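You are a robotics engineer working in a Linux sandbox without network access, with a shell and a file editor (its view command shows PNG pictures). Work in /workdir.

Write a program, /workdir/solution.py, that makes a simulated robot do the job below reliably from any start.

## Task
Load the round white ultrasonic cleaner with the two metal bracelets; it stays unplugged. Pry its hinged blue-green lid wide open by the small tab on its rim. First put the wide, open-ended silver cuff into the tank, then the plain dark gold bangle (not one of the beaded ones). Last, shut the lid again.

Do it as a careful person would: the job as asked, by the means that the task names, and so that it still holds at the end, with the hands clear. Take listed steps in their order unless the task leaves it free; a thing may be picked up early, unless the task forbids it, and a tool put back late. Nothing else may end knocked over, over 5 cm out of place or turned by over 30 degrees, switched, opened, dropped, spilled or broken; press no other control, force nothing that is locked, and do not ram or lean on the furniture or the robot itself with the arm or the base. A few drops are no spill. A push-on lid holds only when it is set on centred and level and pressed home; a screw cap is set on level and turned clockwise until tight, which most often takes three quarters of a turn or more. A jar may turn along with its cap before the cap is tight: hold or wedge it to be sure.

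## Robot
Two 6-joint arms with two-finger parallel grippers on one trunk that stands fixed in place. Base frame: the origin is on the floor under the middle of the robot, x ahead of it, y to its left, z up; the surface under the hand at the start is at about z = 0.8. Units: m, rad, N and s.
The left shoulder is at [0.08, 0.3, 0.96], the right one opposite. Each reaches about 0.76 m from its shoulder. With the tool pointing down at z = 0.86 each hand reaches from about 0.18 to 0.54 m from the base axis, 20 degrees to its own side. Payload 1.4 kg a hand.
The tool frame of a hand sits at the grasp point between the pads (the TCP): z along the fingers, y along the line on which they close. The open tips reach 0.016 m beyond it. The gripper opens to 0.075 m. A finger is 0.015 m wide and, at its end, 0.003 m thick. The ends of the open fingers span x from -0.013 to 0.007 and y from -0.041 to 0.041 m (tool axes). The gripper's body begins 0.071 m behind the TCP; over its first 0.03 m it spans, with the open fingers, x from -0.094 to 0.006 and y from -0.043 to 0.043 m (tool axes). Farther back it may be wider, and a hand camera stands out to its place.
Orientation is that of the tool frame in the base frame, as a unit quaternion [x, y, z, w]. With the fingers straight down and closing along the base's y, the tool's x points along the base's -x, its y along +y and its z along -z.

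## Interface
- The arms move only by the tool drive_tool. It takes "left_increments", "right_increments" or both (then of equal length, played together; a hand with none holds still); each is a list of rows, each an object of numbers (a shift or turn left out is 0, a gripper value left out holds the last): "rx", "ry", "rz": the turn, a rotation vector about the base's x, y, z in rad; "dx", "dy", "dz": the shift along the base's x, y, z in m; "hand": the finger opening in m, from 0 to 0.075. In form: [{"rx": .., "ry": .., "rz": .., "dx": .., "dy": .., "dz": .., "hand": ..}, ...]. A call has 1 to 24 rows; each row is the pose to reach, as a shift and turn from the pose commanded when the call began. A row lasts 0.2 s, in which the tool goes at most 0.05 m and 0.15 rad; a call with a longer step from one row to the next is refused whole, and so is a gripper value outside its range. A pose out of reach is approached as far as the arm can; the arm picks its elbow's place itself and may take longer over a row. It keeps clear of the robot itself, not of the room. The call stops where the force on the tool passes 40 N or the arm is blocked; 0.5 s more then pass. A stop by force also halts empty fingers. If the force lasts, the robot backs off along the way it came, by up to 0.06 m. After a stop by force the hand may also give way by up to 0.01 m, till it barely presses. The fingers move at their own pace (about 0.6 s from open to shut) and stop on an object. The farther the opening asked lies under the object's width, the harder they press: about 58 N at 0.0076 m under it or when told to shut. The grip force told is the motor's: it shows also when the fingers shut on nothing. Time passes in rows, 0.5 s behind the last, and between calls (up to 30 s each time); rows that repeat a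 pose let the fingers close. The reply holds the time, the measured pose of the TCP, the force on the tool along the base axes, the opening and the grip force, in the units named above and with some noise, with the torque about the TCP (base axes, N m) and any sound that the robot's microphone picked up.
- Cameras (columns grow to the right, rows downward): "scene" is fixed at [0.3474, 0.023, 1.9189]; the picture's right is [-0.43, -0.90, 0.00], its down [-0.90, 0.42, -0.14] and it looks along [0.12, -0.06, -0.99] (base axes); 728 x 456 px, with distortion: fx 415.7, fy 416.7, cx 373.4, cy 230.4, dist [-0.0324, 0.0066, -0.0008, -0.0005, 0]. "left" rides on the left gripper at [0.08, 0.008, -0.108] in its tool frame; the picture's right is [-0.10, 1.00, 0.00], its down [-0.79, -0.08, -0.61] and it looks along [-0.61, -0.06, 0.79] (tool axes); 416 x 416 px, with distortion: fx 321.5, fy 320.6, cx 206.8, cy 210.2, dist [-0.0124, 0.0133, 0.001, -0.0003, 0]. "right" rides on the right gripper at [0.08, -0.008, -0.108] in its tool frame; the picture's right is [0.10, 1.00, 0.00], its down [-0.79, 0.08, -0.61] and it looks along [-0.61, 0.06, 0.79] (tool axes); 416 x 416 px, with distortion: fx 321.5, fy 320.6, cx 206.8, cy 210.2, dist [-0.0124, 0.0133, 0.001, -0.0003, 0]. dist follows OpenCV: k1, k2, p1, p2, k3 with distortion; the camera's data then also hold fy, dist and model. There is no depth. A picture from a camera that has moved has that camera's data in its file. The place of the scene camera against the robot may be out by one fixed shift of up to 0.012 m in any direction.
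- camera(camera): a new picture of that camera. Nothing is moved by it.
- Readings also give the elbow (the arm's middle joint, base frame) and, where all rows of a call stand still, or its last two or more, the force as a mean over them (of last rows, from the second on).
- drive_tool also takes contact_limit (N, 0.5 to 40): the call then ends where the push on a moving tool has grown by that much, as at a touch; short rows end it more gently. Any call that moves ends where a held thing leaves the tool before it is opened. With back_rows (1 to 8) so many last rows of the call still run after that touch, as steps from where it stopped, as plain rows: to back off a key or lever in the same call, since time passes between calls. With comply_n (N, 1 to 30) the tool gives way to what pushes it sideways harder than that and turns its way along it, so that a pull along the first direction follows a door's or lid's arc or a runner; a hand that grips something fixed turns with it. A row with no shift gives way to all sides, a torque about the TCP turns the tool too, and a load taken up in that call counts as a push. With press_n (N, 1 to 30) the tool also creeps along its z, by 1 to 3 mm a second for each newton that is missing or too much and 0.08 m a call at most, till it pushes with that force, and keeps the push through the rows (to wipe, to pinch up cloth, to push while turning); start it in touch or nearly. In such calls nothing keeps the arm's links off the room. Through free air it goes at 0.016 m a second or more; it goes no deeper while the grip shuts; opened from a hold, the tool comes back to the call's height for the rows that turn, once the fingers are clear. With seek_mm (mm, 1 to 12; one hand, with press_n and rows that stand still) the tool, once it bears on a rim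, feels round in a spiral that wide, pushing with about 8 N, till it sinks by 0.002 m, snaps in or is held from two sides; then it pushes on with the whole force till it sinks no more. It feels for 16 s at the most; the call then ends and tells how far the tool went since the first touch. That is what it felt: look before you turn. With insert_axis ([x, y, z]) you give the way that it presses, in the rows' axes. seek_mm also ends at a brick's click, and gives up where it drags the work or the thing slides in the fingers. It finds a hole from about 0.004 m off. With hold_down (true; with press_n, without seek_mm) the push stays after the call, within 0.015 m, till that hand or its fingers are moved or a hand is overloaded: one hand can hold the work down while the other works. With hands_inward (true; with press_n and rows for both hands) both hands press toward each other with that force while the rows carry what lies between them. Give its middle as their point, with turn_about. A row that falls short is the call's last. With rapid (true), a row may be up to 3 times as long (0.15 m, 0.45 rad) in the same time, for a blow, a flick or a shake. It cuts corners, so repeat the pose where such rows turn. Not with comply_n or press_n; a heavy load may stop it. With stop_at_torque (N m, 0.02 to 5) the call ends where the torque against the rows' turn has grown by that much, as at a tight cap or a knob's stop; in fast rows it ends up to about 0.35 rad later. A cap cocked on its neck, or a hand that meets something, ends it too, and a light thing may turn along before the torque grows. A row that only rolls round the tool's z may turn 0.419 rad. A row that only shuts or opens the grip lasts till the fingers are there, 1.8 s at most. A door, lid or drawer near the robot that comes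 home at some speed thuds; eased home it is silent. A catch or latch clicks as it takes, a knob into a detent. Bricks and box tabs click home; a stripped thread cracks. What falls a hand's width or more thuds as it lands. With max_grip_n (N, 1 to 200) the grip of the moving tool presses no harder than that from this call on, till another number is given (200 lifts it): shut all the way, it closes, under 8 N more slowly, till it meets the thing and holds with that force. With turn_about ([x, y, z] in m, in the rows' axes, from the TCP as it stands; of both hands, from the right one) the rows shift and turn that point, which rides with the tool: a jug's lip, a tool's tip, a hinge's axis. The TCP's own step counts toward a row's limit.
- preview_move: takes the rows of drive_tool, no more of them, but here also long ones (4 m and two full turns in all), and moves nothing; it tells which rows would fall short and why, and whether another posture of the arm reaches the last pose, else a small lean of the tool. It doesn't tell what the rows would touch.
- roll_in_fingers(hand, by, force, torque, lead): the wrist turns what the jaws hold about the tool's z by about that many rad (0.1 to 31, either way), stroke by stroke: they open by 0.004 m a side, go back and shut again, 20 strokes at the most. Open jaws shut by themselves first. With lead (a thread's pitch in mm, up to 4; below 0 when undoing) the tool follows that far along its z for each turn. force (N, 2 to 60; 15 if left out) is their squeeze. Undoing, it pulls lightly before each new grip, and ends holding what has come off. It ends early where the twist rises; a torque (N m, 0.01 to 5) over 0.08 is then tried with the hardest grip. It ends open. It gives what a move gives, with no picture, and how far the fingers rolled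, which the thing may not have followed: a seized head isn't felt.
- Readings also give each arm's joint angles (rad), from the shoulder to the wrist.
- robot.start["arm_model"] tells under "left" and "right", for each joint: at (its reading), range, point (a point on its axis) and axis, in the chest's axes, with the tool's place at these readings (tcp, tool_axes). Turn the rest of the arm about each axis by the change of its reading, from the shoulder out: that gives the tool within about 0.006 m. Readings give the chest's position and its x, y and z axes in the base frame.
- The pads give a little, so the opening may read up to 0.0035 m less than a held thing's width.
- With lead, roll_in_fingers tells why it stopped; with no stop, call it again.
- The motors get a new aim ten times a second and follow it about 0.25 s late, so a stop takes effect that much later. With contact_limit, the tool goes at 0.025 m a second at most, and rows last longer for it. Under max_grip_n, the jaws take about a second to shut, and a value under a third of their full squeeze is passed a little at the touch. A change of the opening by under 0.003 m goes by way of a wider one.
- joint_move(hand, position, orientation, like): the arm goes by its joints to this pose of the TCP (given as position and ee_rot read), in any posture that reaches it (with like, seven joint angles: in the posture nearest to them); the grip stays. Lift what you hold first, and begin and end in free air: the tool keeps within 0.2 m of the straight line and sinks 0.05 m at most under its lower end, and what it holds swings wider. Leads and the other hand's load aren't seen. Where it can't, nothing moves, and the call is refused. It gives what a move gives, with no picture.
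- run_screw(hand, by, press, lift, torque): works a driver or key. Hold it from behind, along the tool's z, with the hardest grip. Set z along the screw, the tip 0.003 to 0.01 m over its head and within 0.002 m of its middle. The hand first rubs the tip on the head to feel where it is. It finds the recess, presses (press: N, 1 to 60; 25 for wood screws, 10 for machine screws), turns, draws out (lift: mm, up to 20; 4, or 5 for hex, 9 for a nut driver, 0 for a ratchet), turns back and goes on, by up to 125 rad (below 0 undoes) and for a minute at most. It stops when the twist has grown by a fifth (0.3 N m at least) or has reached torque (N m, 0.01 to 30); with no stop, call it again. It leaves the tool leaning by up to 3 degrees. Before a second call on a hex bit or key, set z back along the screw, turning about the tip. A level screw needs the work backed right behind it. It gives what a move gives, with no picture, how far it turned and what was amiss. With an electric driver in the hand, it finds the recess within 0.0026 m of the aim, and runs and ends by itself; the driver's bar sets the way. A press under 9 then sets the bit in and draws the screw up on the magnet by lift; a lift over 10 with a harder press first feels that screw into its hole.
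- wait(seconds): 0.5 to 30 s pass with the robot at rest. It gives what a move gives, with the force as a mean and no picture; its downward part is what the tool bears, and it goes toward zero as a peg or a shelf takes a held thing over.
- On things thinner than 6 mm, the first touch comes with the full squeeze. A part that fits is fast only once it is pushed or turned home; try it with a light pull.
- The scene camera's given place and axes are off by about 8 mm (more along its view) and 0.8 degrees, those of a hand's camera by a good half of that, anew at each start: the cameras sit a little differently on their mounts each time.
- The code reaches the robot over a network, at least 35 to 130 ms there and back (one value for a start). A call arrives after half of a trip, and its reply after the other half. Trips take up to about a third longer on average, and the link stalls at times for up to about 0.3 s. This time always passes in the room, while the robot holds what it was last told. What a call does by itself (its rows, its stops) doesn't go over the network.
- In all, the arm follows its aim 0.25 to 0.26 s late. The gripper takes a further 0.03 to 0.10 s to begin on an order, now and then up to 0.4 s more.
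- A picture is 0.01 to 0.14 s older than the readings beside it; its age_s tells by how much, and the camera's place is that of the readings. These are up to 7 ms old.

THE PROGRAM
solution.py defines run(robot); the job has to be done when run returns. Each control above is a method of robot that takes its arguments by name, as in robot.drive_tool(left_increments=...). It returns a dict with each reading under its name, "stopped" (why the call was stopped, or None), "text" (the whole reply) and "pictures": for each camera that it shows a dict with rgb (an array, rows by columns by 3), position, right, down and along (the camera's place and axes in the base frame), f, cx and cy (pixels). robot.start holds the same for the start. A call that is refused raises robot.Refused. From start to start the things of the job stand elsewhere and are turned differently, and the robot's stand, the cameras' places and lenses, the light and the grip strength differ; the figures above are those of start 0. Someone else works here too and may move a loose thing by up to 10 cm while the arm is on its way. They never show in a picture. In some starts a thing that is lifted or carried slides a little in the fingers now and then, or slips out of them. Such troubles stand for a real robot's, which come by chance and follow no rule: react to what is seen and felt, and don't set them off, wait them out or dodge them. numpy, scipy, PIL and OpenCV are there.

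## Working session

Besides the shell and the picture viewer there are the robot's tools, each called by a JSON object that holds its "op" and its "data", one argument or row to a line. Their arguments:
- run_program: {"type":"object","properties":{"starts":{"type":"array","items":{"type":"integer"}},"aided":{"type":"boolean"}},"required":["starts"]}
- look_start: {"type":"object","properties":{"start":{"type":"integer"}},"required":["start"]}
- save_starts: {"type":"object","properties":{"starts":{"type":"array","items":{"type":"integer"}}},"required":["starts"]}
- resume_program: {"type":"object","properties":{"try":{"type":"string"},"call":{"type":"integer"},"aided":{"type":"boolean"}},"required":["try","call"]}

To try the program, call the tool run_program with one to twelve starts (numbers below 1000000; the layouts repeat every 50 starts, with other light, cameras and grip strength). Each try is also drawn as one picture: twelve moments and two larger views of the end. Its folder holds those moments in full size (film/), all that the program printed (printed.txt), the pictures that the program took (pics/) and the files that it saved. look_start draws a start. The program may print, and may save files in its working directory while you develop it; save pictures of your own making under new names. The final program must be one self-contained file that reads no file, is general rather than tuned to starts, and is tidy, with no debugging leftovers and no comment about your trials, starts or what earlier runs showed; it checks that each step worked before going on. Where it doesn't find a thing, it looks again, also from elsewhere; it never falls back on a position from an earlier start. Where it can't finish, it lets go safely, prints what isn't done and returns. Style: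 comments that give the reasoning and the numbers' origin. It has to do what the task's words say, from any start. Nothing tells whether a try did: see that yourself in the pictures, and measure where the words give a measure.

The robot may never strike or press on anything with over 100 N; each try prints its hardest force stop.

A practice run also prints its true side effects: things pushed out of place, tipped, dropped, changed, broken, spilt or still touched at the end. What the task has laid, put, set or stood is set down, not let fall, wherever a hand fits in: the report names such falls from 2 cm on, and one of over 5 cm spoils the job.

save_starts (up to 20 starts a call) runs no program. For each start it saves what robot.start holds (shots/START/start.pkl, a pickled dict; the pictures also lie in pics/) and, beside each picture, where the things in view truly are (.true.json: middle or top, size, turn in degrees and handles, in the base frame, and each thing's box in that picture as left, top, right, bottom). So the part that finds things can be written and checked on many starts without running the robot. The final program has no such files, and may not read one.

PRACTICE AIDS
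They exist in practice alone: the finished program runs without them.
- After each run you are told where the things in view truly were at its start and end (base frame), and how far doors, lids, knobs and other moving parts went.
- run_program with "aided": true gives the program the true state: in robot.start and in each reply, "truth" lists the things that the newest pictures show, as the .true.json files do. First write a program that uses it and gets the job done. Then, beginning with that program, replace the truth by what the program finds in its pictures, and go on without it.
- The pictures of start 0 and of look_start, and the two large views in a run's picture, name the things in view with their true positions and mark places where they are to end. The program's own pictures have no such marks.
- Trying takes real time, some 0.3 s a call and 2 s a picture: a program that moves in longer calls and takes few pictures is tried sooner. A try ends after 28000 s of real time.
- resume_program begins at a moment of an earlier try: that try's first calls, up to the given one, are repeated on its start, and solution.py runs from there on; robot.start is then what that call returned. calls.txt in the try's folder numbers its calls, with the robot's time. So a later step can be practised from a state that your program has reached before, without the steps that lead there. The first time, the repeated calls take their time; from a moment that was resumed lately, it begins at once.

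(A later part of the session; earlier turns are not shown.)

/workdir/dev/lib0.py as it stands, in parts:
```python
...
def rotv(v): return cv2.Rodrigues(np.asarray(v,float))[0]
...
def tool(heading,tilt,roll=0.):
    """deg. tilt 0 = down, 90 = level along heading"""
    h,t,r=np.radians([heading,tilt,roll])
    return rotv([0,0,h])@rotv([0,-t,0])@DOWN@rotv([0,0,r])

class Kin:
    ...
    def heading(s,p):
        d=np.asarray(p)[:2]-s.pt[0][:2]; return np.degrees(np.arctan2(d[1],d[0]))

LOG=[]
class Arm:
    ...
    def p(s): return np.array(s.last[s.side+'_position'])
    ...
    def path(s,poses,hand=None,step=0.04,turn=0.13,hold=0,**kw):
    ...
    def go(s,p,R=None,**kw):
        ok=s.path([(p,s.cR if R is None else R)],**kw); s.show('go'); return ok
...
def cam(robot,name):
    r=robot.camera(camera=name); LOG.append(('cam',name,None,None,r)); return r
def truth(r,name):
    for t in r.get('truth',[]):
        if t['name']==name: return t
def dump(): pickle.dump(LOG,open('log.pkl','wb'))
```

View /tmp/m.png

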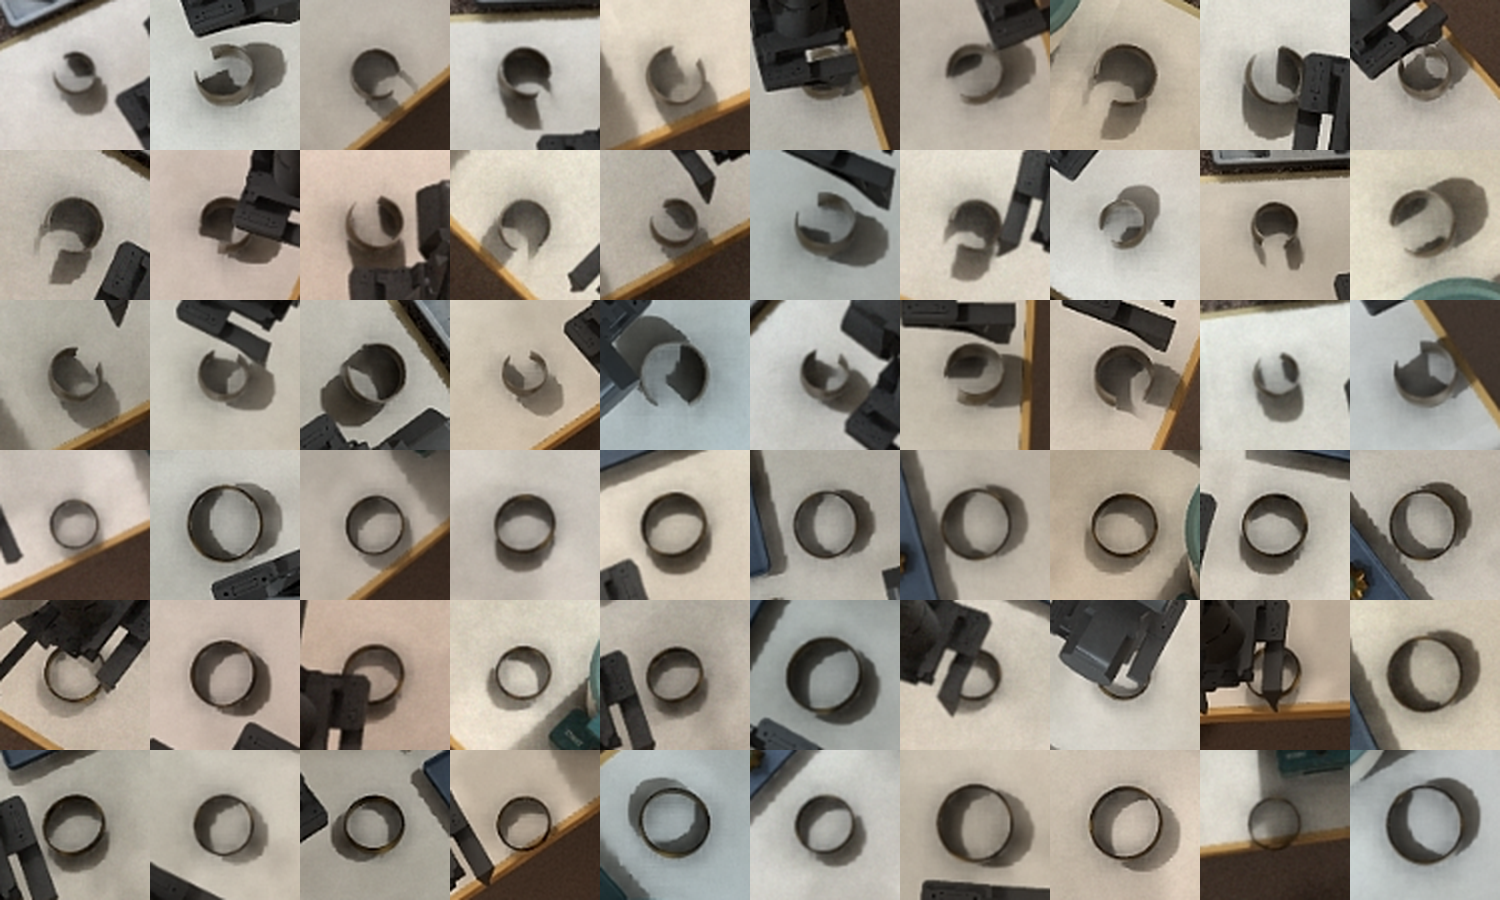

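```bash
cd /workdir/dev && cat > e4.py <<'E'

def run(robot):
    Arm.show=lambda s,t='':None
    R=Arm(robot,'right');L=Arm(robot,'left')
    LOG.append(('start',None,None,None,robot.start))
    lid=truth(robot.start,'cleaner lid'); H=np.array(lid['pivot']); tab=np.array(lid['handles'][0]);C=np.array(lid['centre'])
    rng=np.random.default_rng(int(robot.start['pictures']['scene']['position'][0]*1e4))
    def at(a,r,n): return H+rotv([0,np.radians(a),0])@[-r,0,n]
    def tip(p,Rm): return (p-Rm@[0,0,0.016],Rm)
    def park(A,s): A.path([([0.36,s*0.3,0.98],tool(0,10)),([0.2,s*0.5,0.97],tool(s*55,0))])
    try:
        for A,s in ((L,1),(R,-1)): park(A,s)
        r=cam(robot,'scene')
        for A,s,n in ((L,1,'gold bangle'),(R,-1,'silver cuff')):
            c=np.array((truth(r,n) or truth(robot.start,n))['centre']);c[2]=0.805
            t=rng.uniform(28,42);h=A.k.heading(c)+rng.uniform(-15,15);M=tool(h,t);fw=rotv([0,0,np.radians(h)])[:,0]
            g=c+M[:,1]*0.03*s
            A.path([tip(g-0.05*fw+[0,0,0.16],tool(h,t+10)),tip(g-0.035*fw+[0,0,0.06],M)],hand=0.04);cam(robot,A.side)
            A.go(*tip(g-0.015*fw+[0,0,0.04],M));cam(robot,A.side)
            A.go(*tip(g-0.08*fw+[0,0,0.16],M))
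            if s*(C[1]+rng.normal()*0)>=0:
                A.path([tip(at(0,0.26,0.07)+[0,s*0.08,0],tool(-22*s,65,70*s)),tip(at(0,0.24,0.025),tool(-22*s,75,90*s))],hand=0.);cam(robot,A.side)
                A.go(*tip(at(0,0.215,-0.012),tool(-22*s,75,90*s)));cam(robot,A.side)
                A.go(*tip(at(0,0.26,0.07)+[0,s*0.08,0],tool(-22*s,65,70*s)))
            park(A,s)
    finally: dump()
E
cat lib0.py e4.py > ../solution.py; python3 dry.py 0 2 3 6 7 9 13 17 19 24 28 29 2>&1 | head -20
```

```text
(no output)
```

{"op": "run_program", "data": {
  "starts": [0,2,3,6,7,9,13,17,19,24,28,29],
  "aided": true
}}

```text
start 0: the program ran to its end; ended at 41 s after 25 calls; force stops 0; side effects: none; picture: runs/008_start0/film.png
truly, at the start (base frame, m): cleaner lid middle [0.559, 0.0, 0.916], turned to -0.0 degrees (shut 0.0, open 100.0); silver cuff middle [0.56, -0.232, 0.812], turned 33.0 degrees; gold bangle middle [0.407, 0.184, 0.806], turned 55.0 degrees; plain brass bar middle [0.645, 0.38, 0.803], turned -90.0 degrees; flower brooch middle [0.672, 0.195, 0.81], turned -90.0 degrees; cleaner start key middle [0.459, 0.0, 0.854], slid to -0.0 (shut 0.0, open 0.002); repair tray middle [0.7, 0.2, 0.807], turned -90.0 degrees; ultrasonic cleaner middle [0.543, 0.0, 0.855], turned -90.0 degrees; flower glass bead middle [0.744, -0.296, 0.808], turned 18.0 degrees; flat oval glass bead middle [0.755, -0.325, 0.807], turned -38.0 degrees; bronze coin bead middle [0.764, -0.285, 0.806], turned -115.0 degrees; sponge middle [0.69, 0.52, 0.816]; faceted crystal bead middle [0.771, -0.329, 0.809], turned -100.0 degrees; packet of two rings middle [0.786, -0.411, 0.817], turned -138.0 degrees; water jug middle [0.82, 0.38, 0.872], turned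 0.0 degrees; bead board middle [0.82, -0.3, 0.808], turned -90.0 degrees
truly, at the end (base frame, m): cleaner lid middle [0.559, 0.0, 0.916], turned to -0.0 degrees (shut 0.0, open 100.0); silver cuff middle [0.56, -0.232, 0.812], turned 33.0 degrees; gold bangle middle [0.407, 0.184, 0.806], turned 55.0 degrees
truly, parts that move: cleaner lid turns from 0 (shut) to 100 (open) degrees: -0 at the start, -0 to -0 on the way, -0 at the end; cleaner start key slides from 0 (shut) to 2 (open) mm: -0 at the start, -0 to -0 on the way, -0 at the end

start 2: the program ran to its end; ended at 33 s after 20 calls; force stops 0; side effects: none; picture: runs/008_start2/film.png
truly, at the start (base frame, m): cleaner lid middle [0.509, 0.05, 0.916], turned to -0.0 degrees (shut 0.0, open 100.0); silver cuff middle [0.366, -0.157, 0.812], turned -147.0 degrees; gold bangle middle [0.364, 0.19, 0.806], turned -30.0 degrees; flower brooch middle [0.622, 0.245, 0.81], turned -90.0 degrees; plain brass bar middle [0.595, 0.43, 0.803], turned -90.0 degrees; cleaner start key middle [0.409, 0.05, 0.854], slid to -0.0 (shut 0.0, open 0.002); repair tray middle [0.65, 0.25, 0.807], turned -90.0 degrees; ultrasonic cleaner middle [0.493, 0.05, 0.855], turned -90.0 degrees; head pin middle [0.689, -0.25, 0.814], turned 100.0 degrees; flower glass bead middle [0.694, -0.246, 0.808], turned 18.0 degrees; foil glass bead middle [0.697, -0.232, 0.809], turned -98.0 degrees; flat oval glass bead middle [0.705, -0.275, 0.807], turned -38.0 degrees; bronze coin bead middle [0.714, -0.235, 0.806], turned -115.0 degrees; faceted crystal bead middle [0.721, -0.279, 0.809], turned -100.0 degrees; small heart bead middle [0.717, -0.249, 0.809], turned -20.0 degrees; spiral bead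 middle [0.726, -0.237, 0.806], turned -90.0 degrees
truly, at the end (base frame, m): cleaner lid middle [0.509, 0.05, 0.916], turned to -0.0 degrees (shut 0.0, open 100.0); silver cuff middle [0.381, -0.229, 0.812], turned -145.0 degrees; gold bangle middle [0.364, 0.19, 0.806], turned -30.0 degrees; plain brass bar middle [0.595, 0.43, 0.803], turned -90.0 degrees
truly, parts that move: cleaner lid turns from 0 (shut) to 100 (open) degrees: -0 at the start, -0 to -0 on the way, -0 at the end; cleaner start key slides from 0 (shut) to 2 (open) mm: -0 at the start, -0 to -0 on the way, -0 at the end

start 3: the program ran to its end; ended at 31 s after 20 calls; force stops 0; side effects: none; picture: runs/008_start3/film.png
truly, at the start (base frame, m): cleaner lid middle [0.609, -0.05, 0.916], turned to -0.0 degrees (shut 0.0, open 100.0); silver cuff middle [0.616, -0.274, 0.812], turned -128.0 degrees; gold bangle middle [0.52, 0.165, 0.806], turned -30.0 degrees; cleaner start key middle [0.509, -0.05, 0.854], slid to -0.0 (shut 0.0, open 0.002); plain brass bar middle [0.695, 0.33, 0.803], turned -90.0 degrees; ultrasonic cleaner middle [0.593, -0.05, 0.855], turned -90.0 degrees; flower brooch middle [0.722, 0.145, 0.81], turned -90.0 degrees; sponge middle [0.74, 0.47, 0.816]; repair tray middle [0.75, 0.15, 0.807], turned -90.0 degrees; flower glass bead middle [0.794, -0.346, 0.808], turned 18.0 degrees; foil glass bead middle [0.797, -0.332, 0.809], turned -98.0 degrees; flat oval glass bead middle [0.805, -0.375, 0.807], turned -38.0 degrees; bronze coin bead middle [0.814, -0.335, 0.806], turned -115.0 degrees; faceted crystal bead middle [0.821, -0.379, 0.809], turned -100.0 degrees
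truly, at the end (base frame, m): cleaner lid middle [0.609, -0.05, 0.916], turned to -0.0 degrees (shut 0.0, open 100.0); silver cuff middle [0.616, -0.274, 0.812], turned -128.0 degrees; gold bangle middle [0.52, 0.165, 0.806], turned -30.0 degrees
truly, parts that move: cleaner lid turns from 0 (shut) to 100 (open) degrees: -0 at the start, -0 to -0 on the way, -0 at the end; cleaner start key slides from 0 (shut) to 2 (open) mm: -0 at the start, -0 to -0 on the way, -0 at the end

start 6: the program ran to its end; ended at 39 s after 25 calls; force stops 0; side effects: none; picture: runs/008_start6/film.png
truly, at the start (base frame, m): cleaner lid middle [0.609, 0.0, 0.916], turned to -0.0 degrees (shut 0.0, open 100.0); silver cuff middle [0.495, -0.266, 0.812], turned 14.0 degrees; gold bangle middle [0.633, 0.187, 0.806], turned -175.0 degrees; cleaner start key middle [0.509, 0.0, 0.854], slid to -0.0 (shut 0.0, open 0.002); flower brooch middle [0.722, 0.195, 0.81], turned -90.0 degrees; ultrasonic cleaner middle [0.593, 0.0, 0.855], turned -90.0 degrees; repair tray middle [0.75, 0.2, 0.807], turned -90.0 degrees; flower glass bead middle [0.794, -0.296, 0.808], turned 18.0 degrees; foil glass bead middle [0.797, -0.282, 0.809], turned -98.0 degrees; flat oval glass bead middle [0.805, -0.325, 0.807], turned -38.0 degrees; heart bead middle [0.806, -0.269, 0.806], turned -82.0 degrees; bronze coin bead middle [0.814, -0.285, 0.806], turned -115.0 degrees; small heart bead middle [0.817, -0.299, 0.809], turned -20.0 degrees; faceted crystal bead middle [0.821, -0.329, 0.809], turned -100.0 degrees
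truly, at the end (base frame, m): cleaner lid middle [0.609, 0.0, 0.916], turned to -0.0 degrees (shut 0.0, open 100.0); silver cuff middle [0.495, -0.266, 0.812], turned 14.0 degrees; gold bangle middle [0.633, 0.187, 0.806], turned -175.0 degrees
truly, parts that move: cleaner lid turns from 0 (shut) to 100 (open) degrees: -0 at the start, -0 to -0 on the way, -0 at the end; cleaner start key slides from 0 (shut) to 2 (open) mm: -0 at the start, -0 to -0 on the way, -0 at the end

start 7: the program ran to its end; ended at 39 s after 25 calls; force stops 0; side effects: none; picture: runs/008_start7/film.png
truly, at the start (base frame, m): cleaner lid middle [0.509, 0.0, 0.916], turned to -0.0 degrees (shut 0.0, open 100.0); silver cuff middle [0.502, -0.145, 0.812], turned 151.0 degrees; gold bangle middle [0.476, 0.141, 0.806], turned 113.0 degrees; plain brass bar middle [0.595, 0.38, 0.803], turned -90.0 degrees; flower brooch middle [0.622, 0.195, 0.81], turned -90.0 degrees; repair tray middle [0.65, 0.2, 0.807], turned -90.0 degrees; cleaner start key middle [0.409, 0.0, 0.854], slid to -0.0 (shut 0.0, open 0.002); flower glass bead middle [0.694, -0.296, 0.808], turned 18.0 degrees; foil glass bead middle [0.697, -0.282, 0.809], turned -98.0 degrees; ultrasonic cleaner middle [0.493, 0.0, 0.855], turned -90.0 degrees; flat oval glass bead middle [0.705, -0.325, 0.807], turned -38.0 degrees; heart bead middle [0.706, -0.269, 0.806], turned -82.0 degrees; bronze coin bead middle [0.714, -0.285, 0.806], turned -115.0 degrees; sponge middle [0.64, 0.52, 0.816]; small heart bead middle [0.717, -0.299, 0.809], turned -20.0 degrees; faceted crystal bead middle [0.721, -0.329, 0.809], turned -100.0 degrees
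truly, at the end (base frame, m): cleaner lid middle [0.509, 0.0, 0.916], turned to -0.0 degrees (shut 0.0, open 100.0); silver cuff middle [0.502, -0.145, 0.812], turned 151.0 degrees; gold bangle middle [0.476, 0.141, 0.806], turned 113.0 degrees; plain brass bar middle [0.595, 0.38, 0.803], turned -90.0 degrees
truly, parts that move: cleaner lid turns from 0 (shut) to 100 (open) degrees: -0 at the start, -0 to -0 on the way, -0 at the end; cleaner start key slides from 0 (shut) to 2 (open) mm: -0 at the start, -0 to -0 on the way, -0 at the end

start 9: the program ran to its end; ended at 41 s after 25 calls; force stops 0; side effects: none; picture: runs/008_start9/film.png
truly, at the start (base frame, m): cleaner lid middle [0.559, 0.0, 0.916], turned to -0.0 degrees (shut 0.0, open 100.0); silver cuff middle [0.418, -0.268, 0.812], turned -96.0 degrees; gold bangle middle [0.583, 0.199, 0.806], turned 13.0 degrees; plain brass bar middle [0.645, 0.38, 0.803], turned -90.0 degrees; flower brooch middle [0.672, 0.195, 0.81], turned -90.0 degrees; repair tray middle [0.7, 0.2, 0.807], turned -90.0 degrees; ultrasonic cleaner middle [0.543, 0.0, 0.855], turned -90.0 degrees; flower glass bead middle [0.744, -0.296, 0.808], turned 18.0 degrees; foil glass bead middle [0.747, -0.282, 0.809], turned -98.0 degrees; flat oval glass bead middle [0.755, -0.325, 0.807], turned -38.0 degrees; heart bead middle [0.756, -0.269, 0.806], turned -82.0 degrees; bronze coin bead middle [0.764, -0.285, 0.806], turned -115.0 degrees; small heart bead middle [0.767, -0.299, 0.809], turned -20.0 degrees; faceted crystal bead middle [0.771, -0.329, 0.809], turned -100.0 degrees; packet of two rings middle [0.786, -0.411, 0.817], turned -138.0 degrees; bead board middle [0.82, -0.3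, 0.808], turned -90.0 degrees
truly, at the end (base frame, m): cleaner lid middle [0.559, 0.0, 0.916], turned to -0.0 degrees (shut 0.0, open 100.0); silver cuff middle [0.418, -0.268, 0.812], turned -96.0 degrees; gold bangle middle [0.583, 0.199, 0.806], turned 13.0 degrees
truly, parts that move: cleaner lid turns from 0 (shut) to 100 (open) degrees: -0 at the start, -0 to -0 on the way, -0 at the end; cleaner start key slides from 0 (shut) to 2 (open) mm: -0 at the start, -0 to -0 on the way, -0 at the end

start 13: the program ran to its end; ended at 40 s after 25 calls; force stops 0; side effects: none; picture: runs/008_start13/film.png
truly, at the start (base frame, m): cleaner lid middle [0.559, 0.0, 0.916], turned to -0.0 degrees (shut 0.0, open 100.0); silver cuff middle [0.418, -0.183, 0.812], turned -126.0 degrees; gold bangle middle [0.481, 0.133, 0.806], turned 171.0 degrees; plain brass bar middle [0.645, 0.38, 0.803], turned -90.0 degrees; flower brooch middle [0.672, 0.195, 0.81], turned -90.0 degrees; cleaner start key middle [0.459, 0.0, 0.854], slid to -0.0 (shut 0.0, open 0.002); repair tray middle [0.7, 0.2, 0.807], turned -90.0 degrees; ultrasonic cleaner middle [0.543, 0.0, 0.855], turned -90.0 degrees; flower glass bead middle [0.744, -0.296, 0.808], turned 18.0 degrees; foil glass bead middle [0.747, -0.282, 0.809], turned -98.0 degrees; flat oval glass bead middle [0.755, -0.325, 0.807], turned -38.0 degrees; heart bead middle [0.756, -0.269, 0.806], turned -82.0 degrees; sponge middle [0.69, 0.52, 0.816]; bronze coin bead middle [0.764, -0.285, 0.806], turned -115.0 degrees; small heart bead middle [0.767, -0.299, 0.809], turned -20.0 degrees; faceted crystal bead middle [0.771, -0.329, 0.809], turned -100.0 degrees
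truly, at the end (base frame, m): cleaner lid middle [0.559, 0.0, 0.916], turned to -0.0 degrees (shut 0.0, open 100.0); silver cuff middle [0.418, -0.183, 0.812], turned -126.0 degrees; gold bangle middle [0.569, 0.166, 0.806], turned 162.0 degrees
truly, parts that move: cleaner lid turns from 0 (shut) to 100 (open) degrees: -0 at the start, -0 to -0 on the way, -0 at the end; cleaner start key slides from 0 (shut) to 2 (open) mm: -0 at the start, -0 to -0 on the way, -0 at the end

start 17: the program ran to its end; ended at 32 s after 20 calls; force stops 0; side effects: none; picture: runs/008_start17/film.png
truly, at the start (base frame, m): cleaner lid middle [0.509, 0.05, 0.916], turned to -0.0 degrees (shut 0.0, open 100.0); silver cuff middle [0.475, -0.205, 0.812], turned -21.0 degrees; gold bangle middle [0.454, 0.345, 0.806], turned -43.0 degrees; flower brooch middle [0.622, 0.245, 0.81], turned -90.0 degrees; plain brass bar middle [0.595, 0.43, 0.803], turned -90.0 degrees; repair tray middle [0.65, 0.25, 0.807], turned -90.0 degrees; ultrasonic cleaner middle [0.493, 0.05, 0.855], turned -90.0 degrees; flower glass bead middle [0.694, -0.246, 0.808], turned 18.0 degrees; foil glass bead middle [0.697, -0.232, 0.809], turned -98.0 degrees; flat oval glass bead middle [0.705, -0.275, 0.807], turned -38.0 degrees; heart bead middle [0.706, -0.219, 0.806], turned -82.0 degrees; bronze coin bead middle [0.714, -0.235, 0.806], turned -115.0 degrees; faceted crystal bead middle [0.721, -0.279, 0.809], turned -100.0 degrees; small heart bead middle [0.717, -0.249, 0.809], turned -20.0 degrees; packet of two rings middle [0.736, -0.361, 0.817], turned -138.0 degrees; ultrasonic cleaner cord middle [0.671, 0.067, 0.818]
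truly, at the end (base frame, m): cleaner lid middle [0.509, 0.05, 0.916], turned to -0.0 degrees (shut 0.0, open 100.0); silver cuff middle [0.475, -0.205, 0.812], turned -21.0 degrees; gold bangle middle [0.454, 0.345, 0.806], turned -43.0 degrees; plain brass bar middle [0.595, 0.43, 0.803], turned -90.0 degrees
truly, parts that move: cleaner lid turns from 0 (shut) to 100 (open) degrees: -0 at the start, -0 to -0 on the way, -0 at the end; cleaner start key slides from 0 (shut) to 2 (open) mm: -0 at the start, -0 to -0 on the way, -0 at the end

start 19: the program ran to its end; ended at 32 s after 20 calls; force stops 0; side effects: none; picture: runs/008_start19/film.png
truly, at the start (base frame, m): cleaner lid middle [0.609, -0.05, 0.916], turned to -0.0 degrees (shut 0.0, open 100.0); silver cuff middle [0.589, -0.196, 0.812], turned 4.0 degrees; gold bangle middle [0.622, 0.141, 0.806], turned -144.0 degrees; cleaner start key middle [0.509, -0.05, 0.854], slid to -0.0 (shut 0.0, open 0.002); plain brass bar middle [0.695, 0.33, 0.803], turned -90.0 degrees; ultrasonic cleaner middle [0.593, -0.05, 0.855], turned -90.0 degrees; flower brooch middle [0.722, 0.145, 0.81], turned -90.0 degrees; sponge middle [0.74, 0.47, 0.816]; repair tray middle [0.75, 0.15, 0.807], turned -90.0 degrees; flower glass bead middle [0.794, -0.346, 0.808], turned 18.0 degrees; foil glass bead middle [0.797, -0.332, 0.809], turned -98.0 degrees; heart bead middle [0.806, -0.319, 0.806], turned -82.0 degrees; flat oval glass bead middle [0.805, -0.375, 0.807], turned -38.0 degrees; bronze coin bead middle [0.814, -0.335, 0.806], turned -115.0 degrees; small heart bead middle [0.817, -0.349, 0.809], turned -20.0 degrees; spiral bead middle [0.826, -0.337, 0.806], turned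 -90.0 degrees
truly, at the end (base frame, m): cleaner lid middle [0.609, -0.05, 0.916], turned to -0.0 degrees (shut 0.0, open 100.0); silver cuff middle [0.589, -0.196, 0.812], turned 4.0 degrees; gold bangle middle [0.622, 0.141, 0.806], turned -144.0 degrees
truly, parts that move: cleaner lid turns from 0 (shut) to 100 (open) degrees: -0 at the start, -0 to -0 on the way, -0 at the end; cleaner start key slides from 0 (shut) to 2 (open) mm: -0 at the start, -0 to -0 on the way, -0 at the end

start 24: the program ran to its end; ended at 32 s after 20 calls; force stops 0; side effects: none; picture: runs/008_start24/film.png
truly, at the start (base frame, m): cleaner lid middle [0.609, -0.05, 0.916], turned to -0.0 degrees (shut 0.0, open 100.0); silver cuff middle [0.528, -0.259, 0.812], turned -42.0 degrees; gold bangle middle [0.506, 0.091, 0.806], turned 47.0 degrees; plain brass bar middle [0.695, 0.33, 0.803], turned -90.0 degrees; ultrasonic cleaner middle [0.593, -0.05, 0.855], turned -90.0 degrees; flower brooch middle [0.722, 0.145, 0.81], turned -90.0 degrees; sponge middle [0.74, 0.47, 0.816]; repair tray middle [0.75, 0.15, 0.807], turned -90.0 degrees
truly, at the end (base frame, m): cleaner lid middle [0.609, -0.05, 0.916], turned to -0.0 degrees (shut 0.0, open 100.0); silver cuff middle [0.528, -0.259, 0.812], turned -42.0 degrees; gold bangle middle [0.506, 0.091, 0.806], turned 47.0 degrees
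truly, parts that move: cleaner lid turns from 0 (shut) to 100 (open) degrees: -0 at the start, -0 to -0 on the way, -0 at the end; cleaner start key slides from 0 (shut) to 2 (open) mm: -0 at the start, -0 to -0 on the way, -0 at the end

start 28: the program ran to its end; ended at 41 s after 25 calls; force stops 0; side effects: none; picture: runs/008_start28/film.png
truly, at the start (base frame, m): cleaner lid middle [0.559, 0.0, 0.916], turned to -0.0 degrees (shut 0.0, open 100.0); silver cuff middle [0.545, -0.19, 0.812], turned 7.0 degrees; gold bangle middle [0.385, 0.068, 0.806], turned 86.0 degrees; plain brass bar middle [0.645, 0.38, 0.803], turned -90.0 degrees; flower brooch middle [0.672, 0.195, 0.81], turned -90.0 degrees; cleaner start key middle [0.459, 0.0, 0.854], slid to -0.0 (shut 0.0, open 0.002); repair tray middle [0.7, 0.2, 0.807], turned -90.0 degrees; ultrasonic cleaner middle [0.543, 0.0, 0.855], turned -90.0 degrees; flower glass bead middle [0.744, -0.296, 0.808], turned 18.0 degrees; foil glass bead middle [0.747, -0.282, 0.809], turned -98.0 degrees; flat oval glass bead middle [0.755, -0.325, 0.807], turned -38.0 degrees; sponge middle [0.69, 0.52, 0.816]; bronze coin bead middle [0.764, -0.285, 0.806], turned -115.0 degrees; faceted crystal bead middle [0.771, -0.329, 0.809], turned -100.0 degrees; packet of two rings middle [0.786, -0.411, 0.817], turned -138.0 degrees; water jug middle [0.82, 0.38, 0.872], turned 0.0 degrees
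truly, at the end (base frame, m): cleaner lid middle [0.559, 0.0, 0.916], turned to -0.0 degrees (shut 0.0, open 100.0); silver cuff middle [0.545, -0.19, 0.812], turned 7.0 degrees; gold bangle middle [0.385, 0.068, 0.806], turned 86.0 degrees
truly, parts that move: cleaner lid turns from 0 (shut) to 100 (open) degrees: -0 at the start, -0 to -0 on the way, -0 at the end; cleaner start key slides from 0 (shut) to 2 (open) mm: -0 at the start, -0 to -0 on the way, -0 at the end

start 29: the program ran to its end; ended at 32 s after 20 calls; force stops 0; side effects: none; picture: runs/008_start29/film.png
truly, at the start (base frame, m): cleaner lid middle [0.609, -0.05, 0.916], turned to -0.0 degrees (shut 0.0, open 100.0); silver cuff middle [0.452, -0.223, 0.812], turned -82.0 degrees; gold bangle middle [0.575, 0.087, 0.806], turned -112.0 degrees; ultrasonic cleaner middle [0.593, -0.05, 0.855], turned -90.0 degrees; flower brooch middle [0.722, 0.145, 0.81], turned -90.0 degrees; repair tray middle [0.75, 0.15, 0.807], turned -90.0 degrees; flower glass bead middle [0.794, -0.346, 0.808], turned 18.0 degrees; foil glass bead middle [0.797, -0.332, 0.809], turned -98.0 degrees; heart bead middle [0.806, -0.319, 0.806], turned -82.0 degrees; flat oval glass bead middle [0.805, -0.375, 0.807], turned -38.0 degrees; bronze coin bead middle [0.814, -0.335, 0.806], turned -115.0 degrees; small heart bead middle [0.817, -0.349, 0.809], turned -20.0 degrees; faceted crystal bead middle [0.821, -0.379, 0.809], turned -100.0 degrees
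truly, at the end (base frame, m): cleaner lid middle [0.609, -0.05, 0.916], turned to -0.0 degrees (shut 0.0, open 100.0); silver cuff middle [0.452, -0.223, 0.812], turned -82.0 degrees; gold bangle middle [0.575, 0.087, 0.806], turned -112.0 degrees
truly, parts that move: cleaner lid turns from 0 (shut) to 100 (open) degrees: -0 at the start, -0 to -0 on the way, -0 at the end; cleaner start key slides from 0 (shut) to 2 (open) mm: -0 at the start, -0 to -0 on the way, -0 at the end
```

```bash
cd /workdir; cat > dev/data.py <<'E'
import pickle,glob,json,numpy as np
def load(pat='008'):
    """-> list of dict(run,kind,side,pic,last,start,truth)"""
    out=[]
    for d in sorted(glob.glob(f'/workdir/runs/{pat}_start*'),key=lambda s:int(s.split('start')[1])):
        L=pickle.load(open(d+'/log.pkl','rb'));T={};last=None;start=L[0][4]
        for e in L:
            for t in e[4].get('truth',[]): T[t['name']]=t
            if e[0]!='cam': last=e[4];continue
            side=e[1]
            kind='scene' if side=='scene' else 'pry' if last[side+'_grip_width']<0.01 else 'bangle' if side=='left' else 'cuff'
            out.append(dict(run=d.split('start')[1],kind=kind,side=side,pic=e[4]['pictures'][side],last=last,start=start,truth=dict(T),reply=e[4]))
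    return out
def sheet(ims,cols,w,out='/tmp/m.png'):
    import cv2
    ims=[cv2.resize(i,(w,int(i.shape[0]*w/i.shape[1])),interpolation=cv2.INTER_AREA) for i in ims]
    h=max(i.shape[0] for i in ims);W=np.zeros((h*((len(ims)+cols-1)//cols),w*cols,3),np.uint8)
    for k,i in enumerate(ims): W[h*(k//cols):h*(k//cols)+i.shape[0],w*(k%cols):w*(k%cols+1)]=i
    cv2.imwrite(out,W[...,::-1])
E
cd dev; python3 -c "
from data import *
D=load()
print(list(D[1]['reply']), D[1]['reply']['text'][:300])
sheet([d['pic']['rgb'] for d in D if d['kind']=='cuff'][::2]+[d['pic']['rgb'] for d in D if d['kind']=='cuff'][1:12:2]+[d['pic']['rgb'] for d in D if d['kind']=='bangle'][:6],6,270)
sheet([d['pic']['rgb'] for d in D if d['kind']=='pry'][:4]+[d['pic']['rgb'] for d in D if d['kind']=='scene'][:4],4,400,'/tmp/m1.png')
from scipy.spatial.transform import Rotation as R
for d in D[1:9]:
  s=d['side'];p=d['pic'];M=R.from_quat(d['last'][s+'_ee_rot']).as_matrix()
  print(s,(M.T@(p['position']-d['last'][s+'_position'])).round(4))
"
```

```text
['stopped', 'text', 'taken', 'truth', 'pictures'] taken
left [ 0.0796  0.0082 -0.1064]
left [ 0.0802  0.008  -0.1064]
left [ 0.0799  0.0066 -0.1068]
left [ 0.0803  0.0066 -0.107 ]
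right [ 0.0789 -0.0063 -0.1079]
right [ 0.0791 -0.007  -0.1078]
right [ 0.0782 -0.0087 -0.1068]
right [ 0.0794 -0.0083 -0.107 ]
```

View /tmp/m.png

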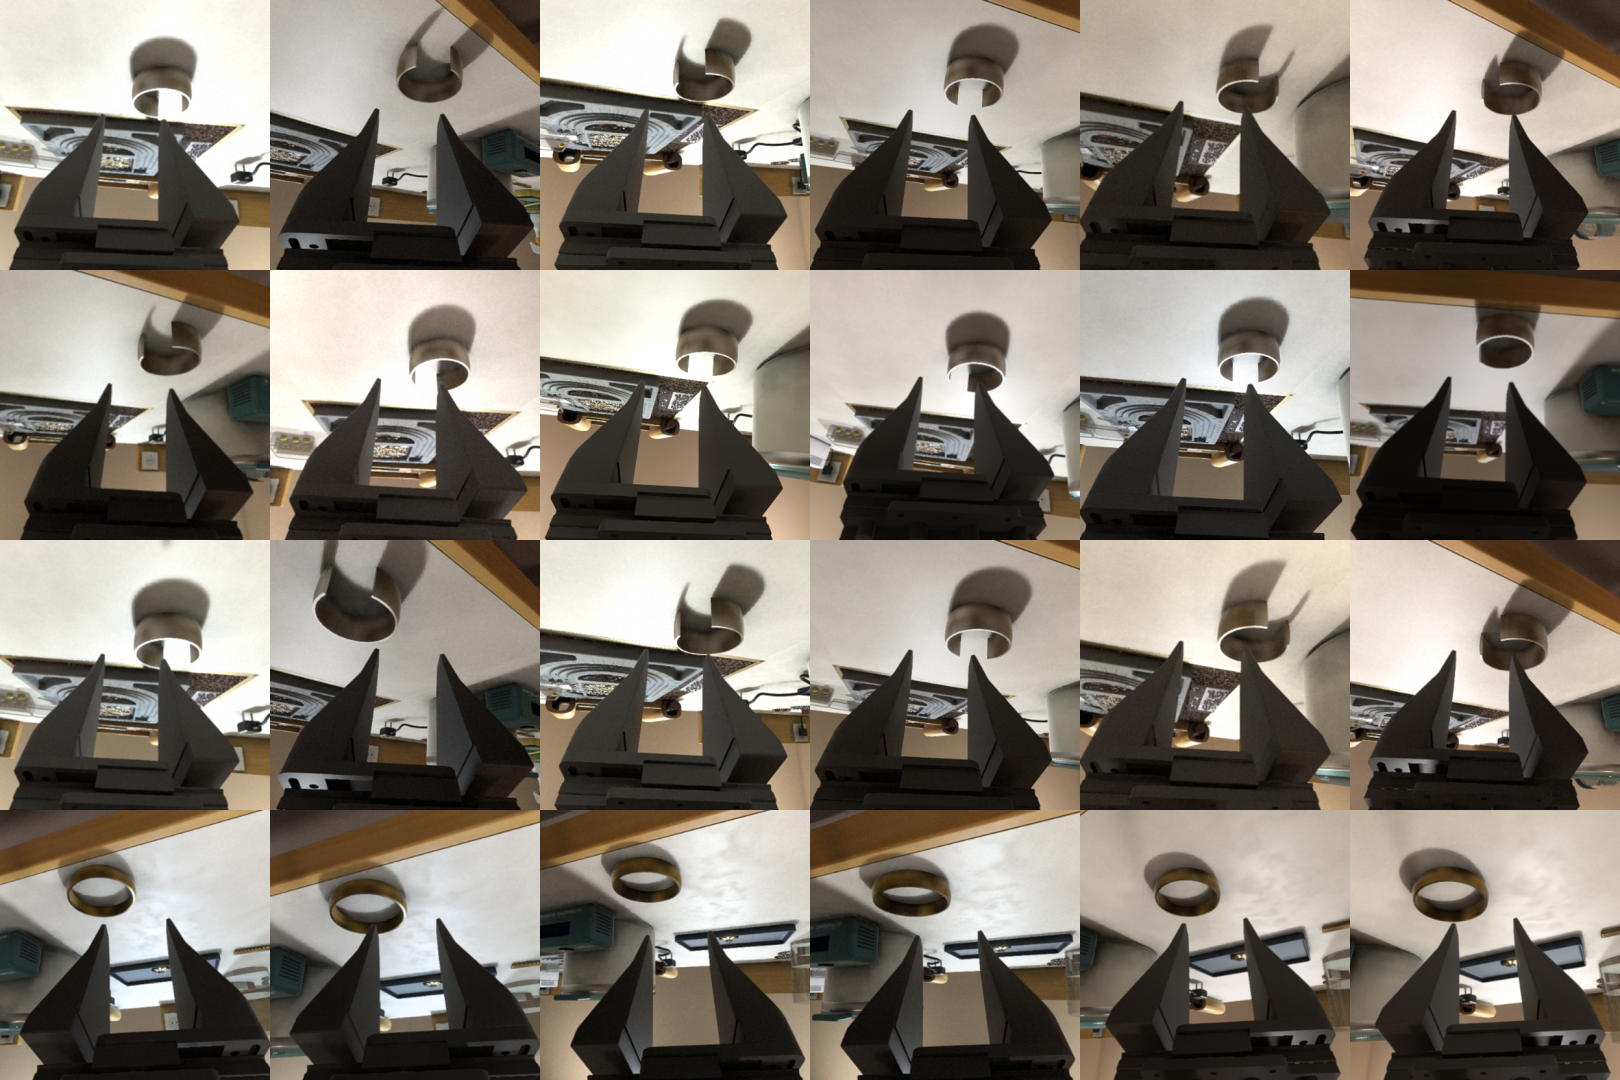

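View /tmp/m1.png

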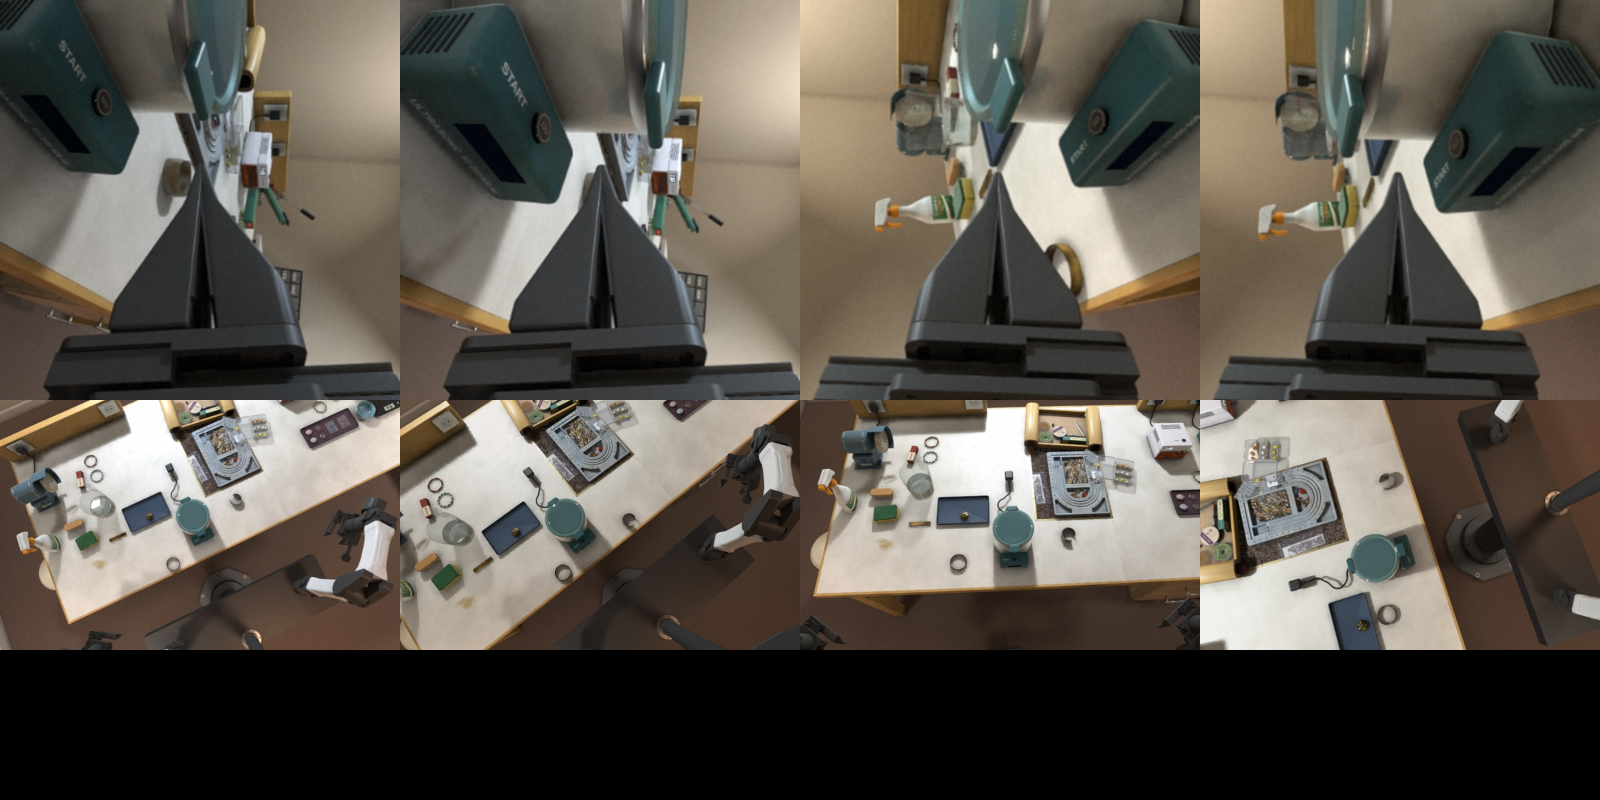

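```bash
cd /workdir/dev; cat > t_fing.py <<'E'
import pickle,cv2,numpy as np
from scipy.spatial.transform import Rotation as Rot
np.set_printoptions(precision=1,suppress=True,linewidth=200)
ys=np.arange(-0.085,0.085,0.00025);zs=np.arange(0.035,-0.06,-0.00025)
Y,Z=np.meshgrid(ys,zs);X=np.stack([0*Y+0.005,Y,Z],-1)
acc=[];tips=[]
for s in range(30):
  st=pickle.load(open(f'../shots/{s}/start.pkl','rb'))
  for h in ('left','right'):
    p=st['pictures'][h];M=Rot.from_quat(st[h+'_ee_rot']).as_matrix()
    c=M.T@(p['position']-st[h+'_position']);A=np.array([p['right'],p['down'],p['along']])@M
    K=np.array([[p['f'],0,p['cx']],[0,p['fy'],p['cy']],[0,0,1]])
    im=cv2.undistort(p['rgb'],K,np.array(p['dist'])).mean(2).astype(np.float32)
    def warp(c):
        q=(X-c)@A.T@K.T
        g=cv2.remap(im,(q[...,0]/q[...,2]).astype('f4'),(q[...,1]/q[...,2]).astype('f4'),cv2.INTER_LINEAR)
        return g
    m=(im<0.58*np.median(im[100:150])).astype(np.uint8);m=cv2.morphologyEx(m,cv2.MORPH_OPEN,np.ones((2,2)) if 0 else np.ones((1,1)))
    n,l=cv2.connectedComponents(m);m=l==l[405,208]
    T=[]
    for a,b in ((95,150),(265,325)):
        r=np.nonzero(m[:,a:b].any(1))[0][0];T.append((np.nonzero(m[r+3,a:b])[0].mean()+a,r-0.5,m[r+3,a:b].sum()))
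    T=np.array(T)
    if T[:,2].max()>10 or abs(abs(T[0,1]-T[1,1])-15)>5 : continue
    d=np.c_[T[:,:2],[1,1]]@np.linalg.inv(K).T@A;P=c+d*((0.005-c[0])/d[:,:1])
    tips.append((P[1,1]-P[0,1],P[:,1].mean(),P[:,2].mean(),P[1,2]-P[0,2],h=='left'))
    k=0.0777/(P[1,1]-P[0,1]);c2=np.array([0.005,0,0.016])-k*(P.mean(0)-c)
    g=warp(c2);acc.append(g<0.58*np.median(im[100:150]))
tips=np.array(tips)*1000;print(len(tips),tips.mean(0),tips.std(0),tips[tips[:,4]>0].mean(0),tips.min(0),tips.max(0))
m=np.mean(acc,0)
for z in (0.0155,0.014,0.01,0.005,0,-0.005,-0.01,-0.015,-0.02,-0.03,-0.04,-0.05):
    r=m[np.argmin(abs(zs-z))]>0.55;e=np.nonzero(np.diff(r.astype(int)))[0];print(z,ys[e]*1000)
E
python3 t_fing.py
```

```text
40 [ 80.4   0.6  18.3   0.1 675. ] [  4.4   2.7   6.3   0.9 468.4] [  79.8    0.5   18.1    0.2 1000. ] [72.5 -8.8  3.6 -2.3  0. ] [  91.9    4.9   34.4    2.1 1000. ]
0.0155 [-39.  -38.2  37.8  39. ]
0.014 [-40.  -37.   36.5  39.8]
0.01 [-40.7 -35.7  35.5  40.5]
0.005 [-41.5 -34.2  34.3  41.3  84.5]
0 [-42.5 -33.   33.3  42.3  82.5]
-0.005 [-83.2 -43.2 -32.5  32.5  43.   80. ]
-0.01 [-80.2 -44.2 -31.7  31.8  44.   77.5]
-0.015 [-78.  -46.2 -31.   31.   45.8  74.8]
-0.02 [-74.  -48.2 -30.2  30.3  47.8  72. ]
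-0.03 [-68.7 -52.2 -29.   29.3  52.   66.5]
-0.04 [-63.2 -56.5 -28.   28.   56.5  61.3]
-0.05 [-26.7  27. ]
```

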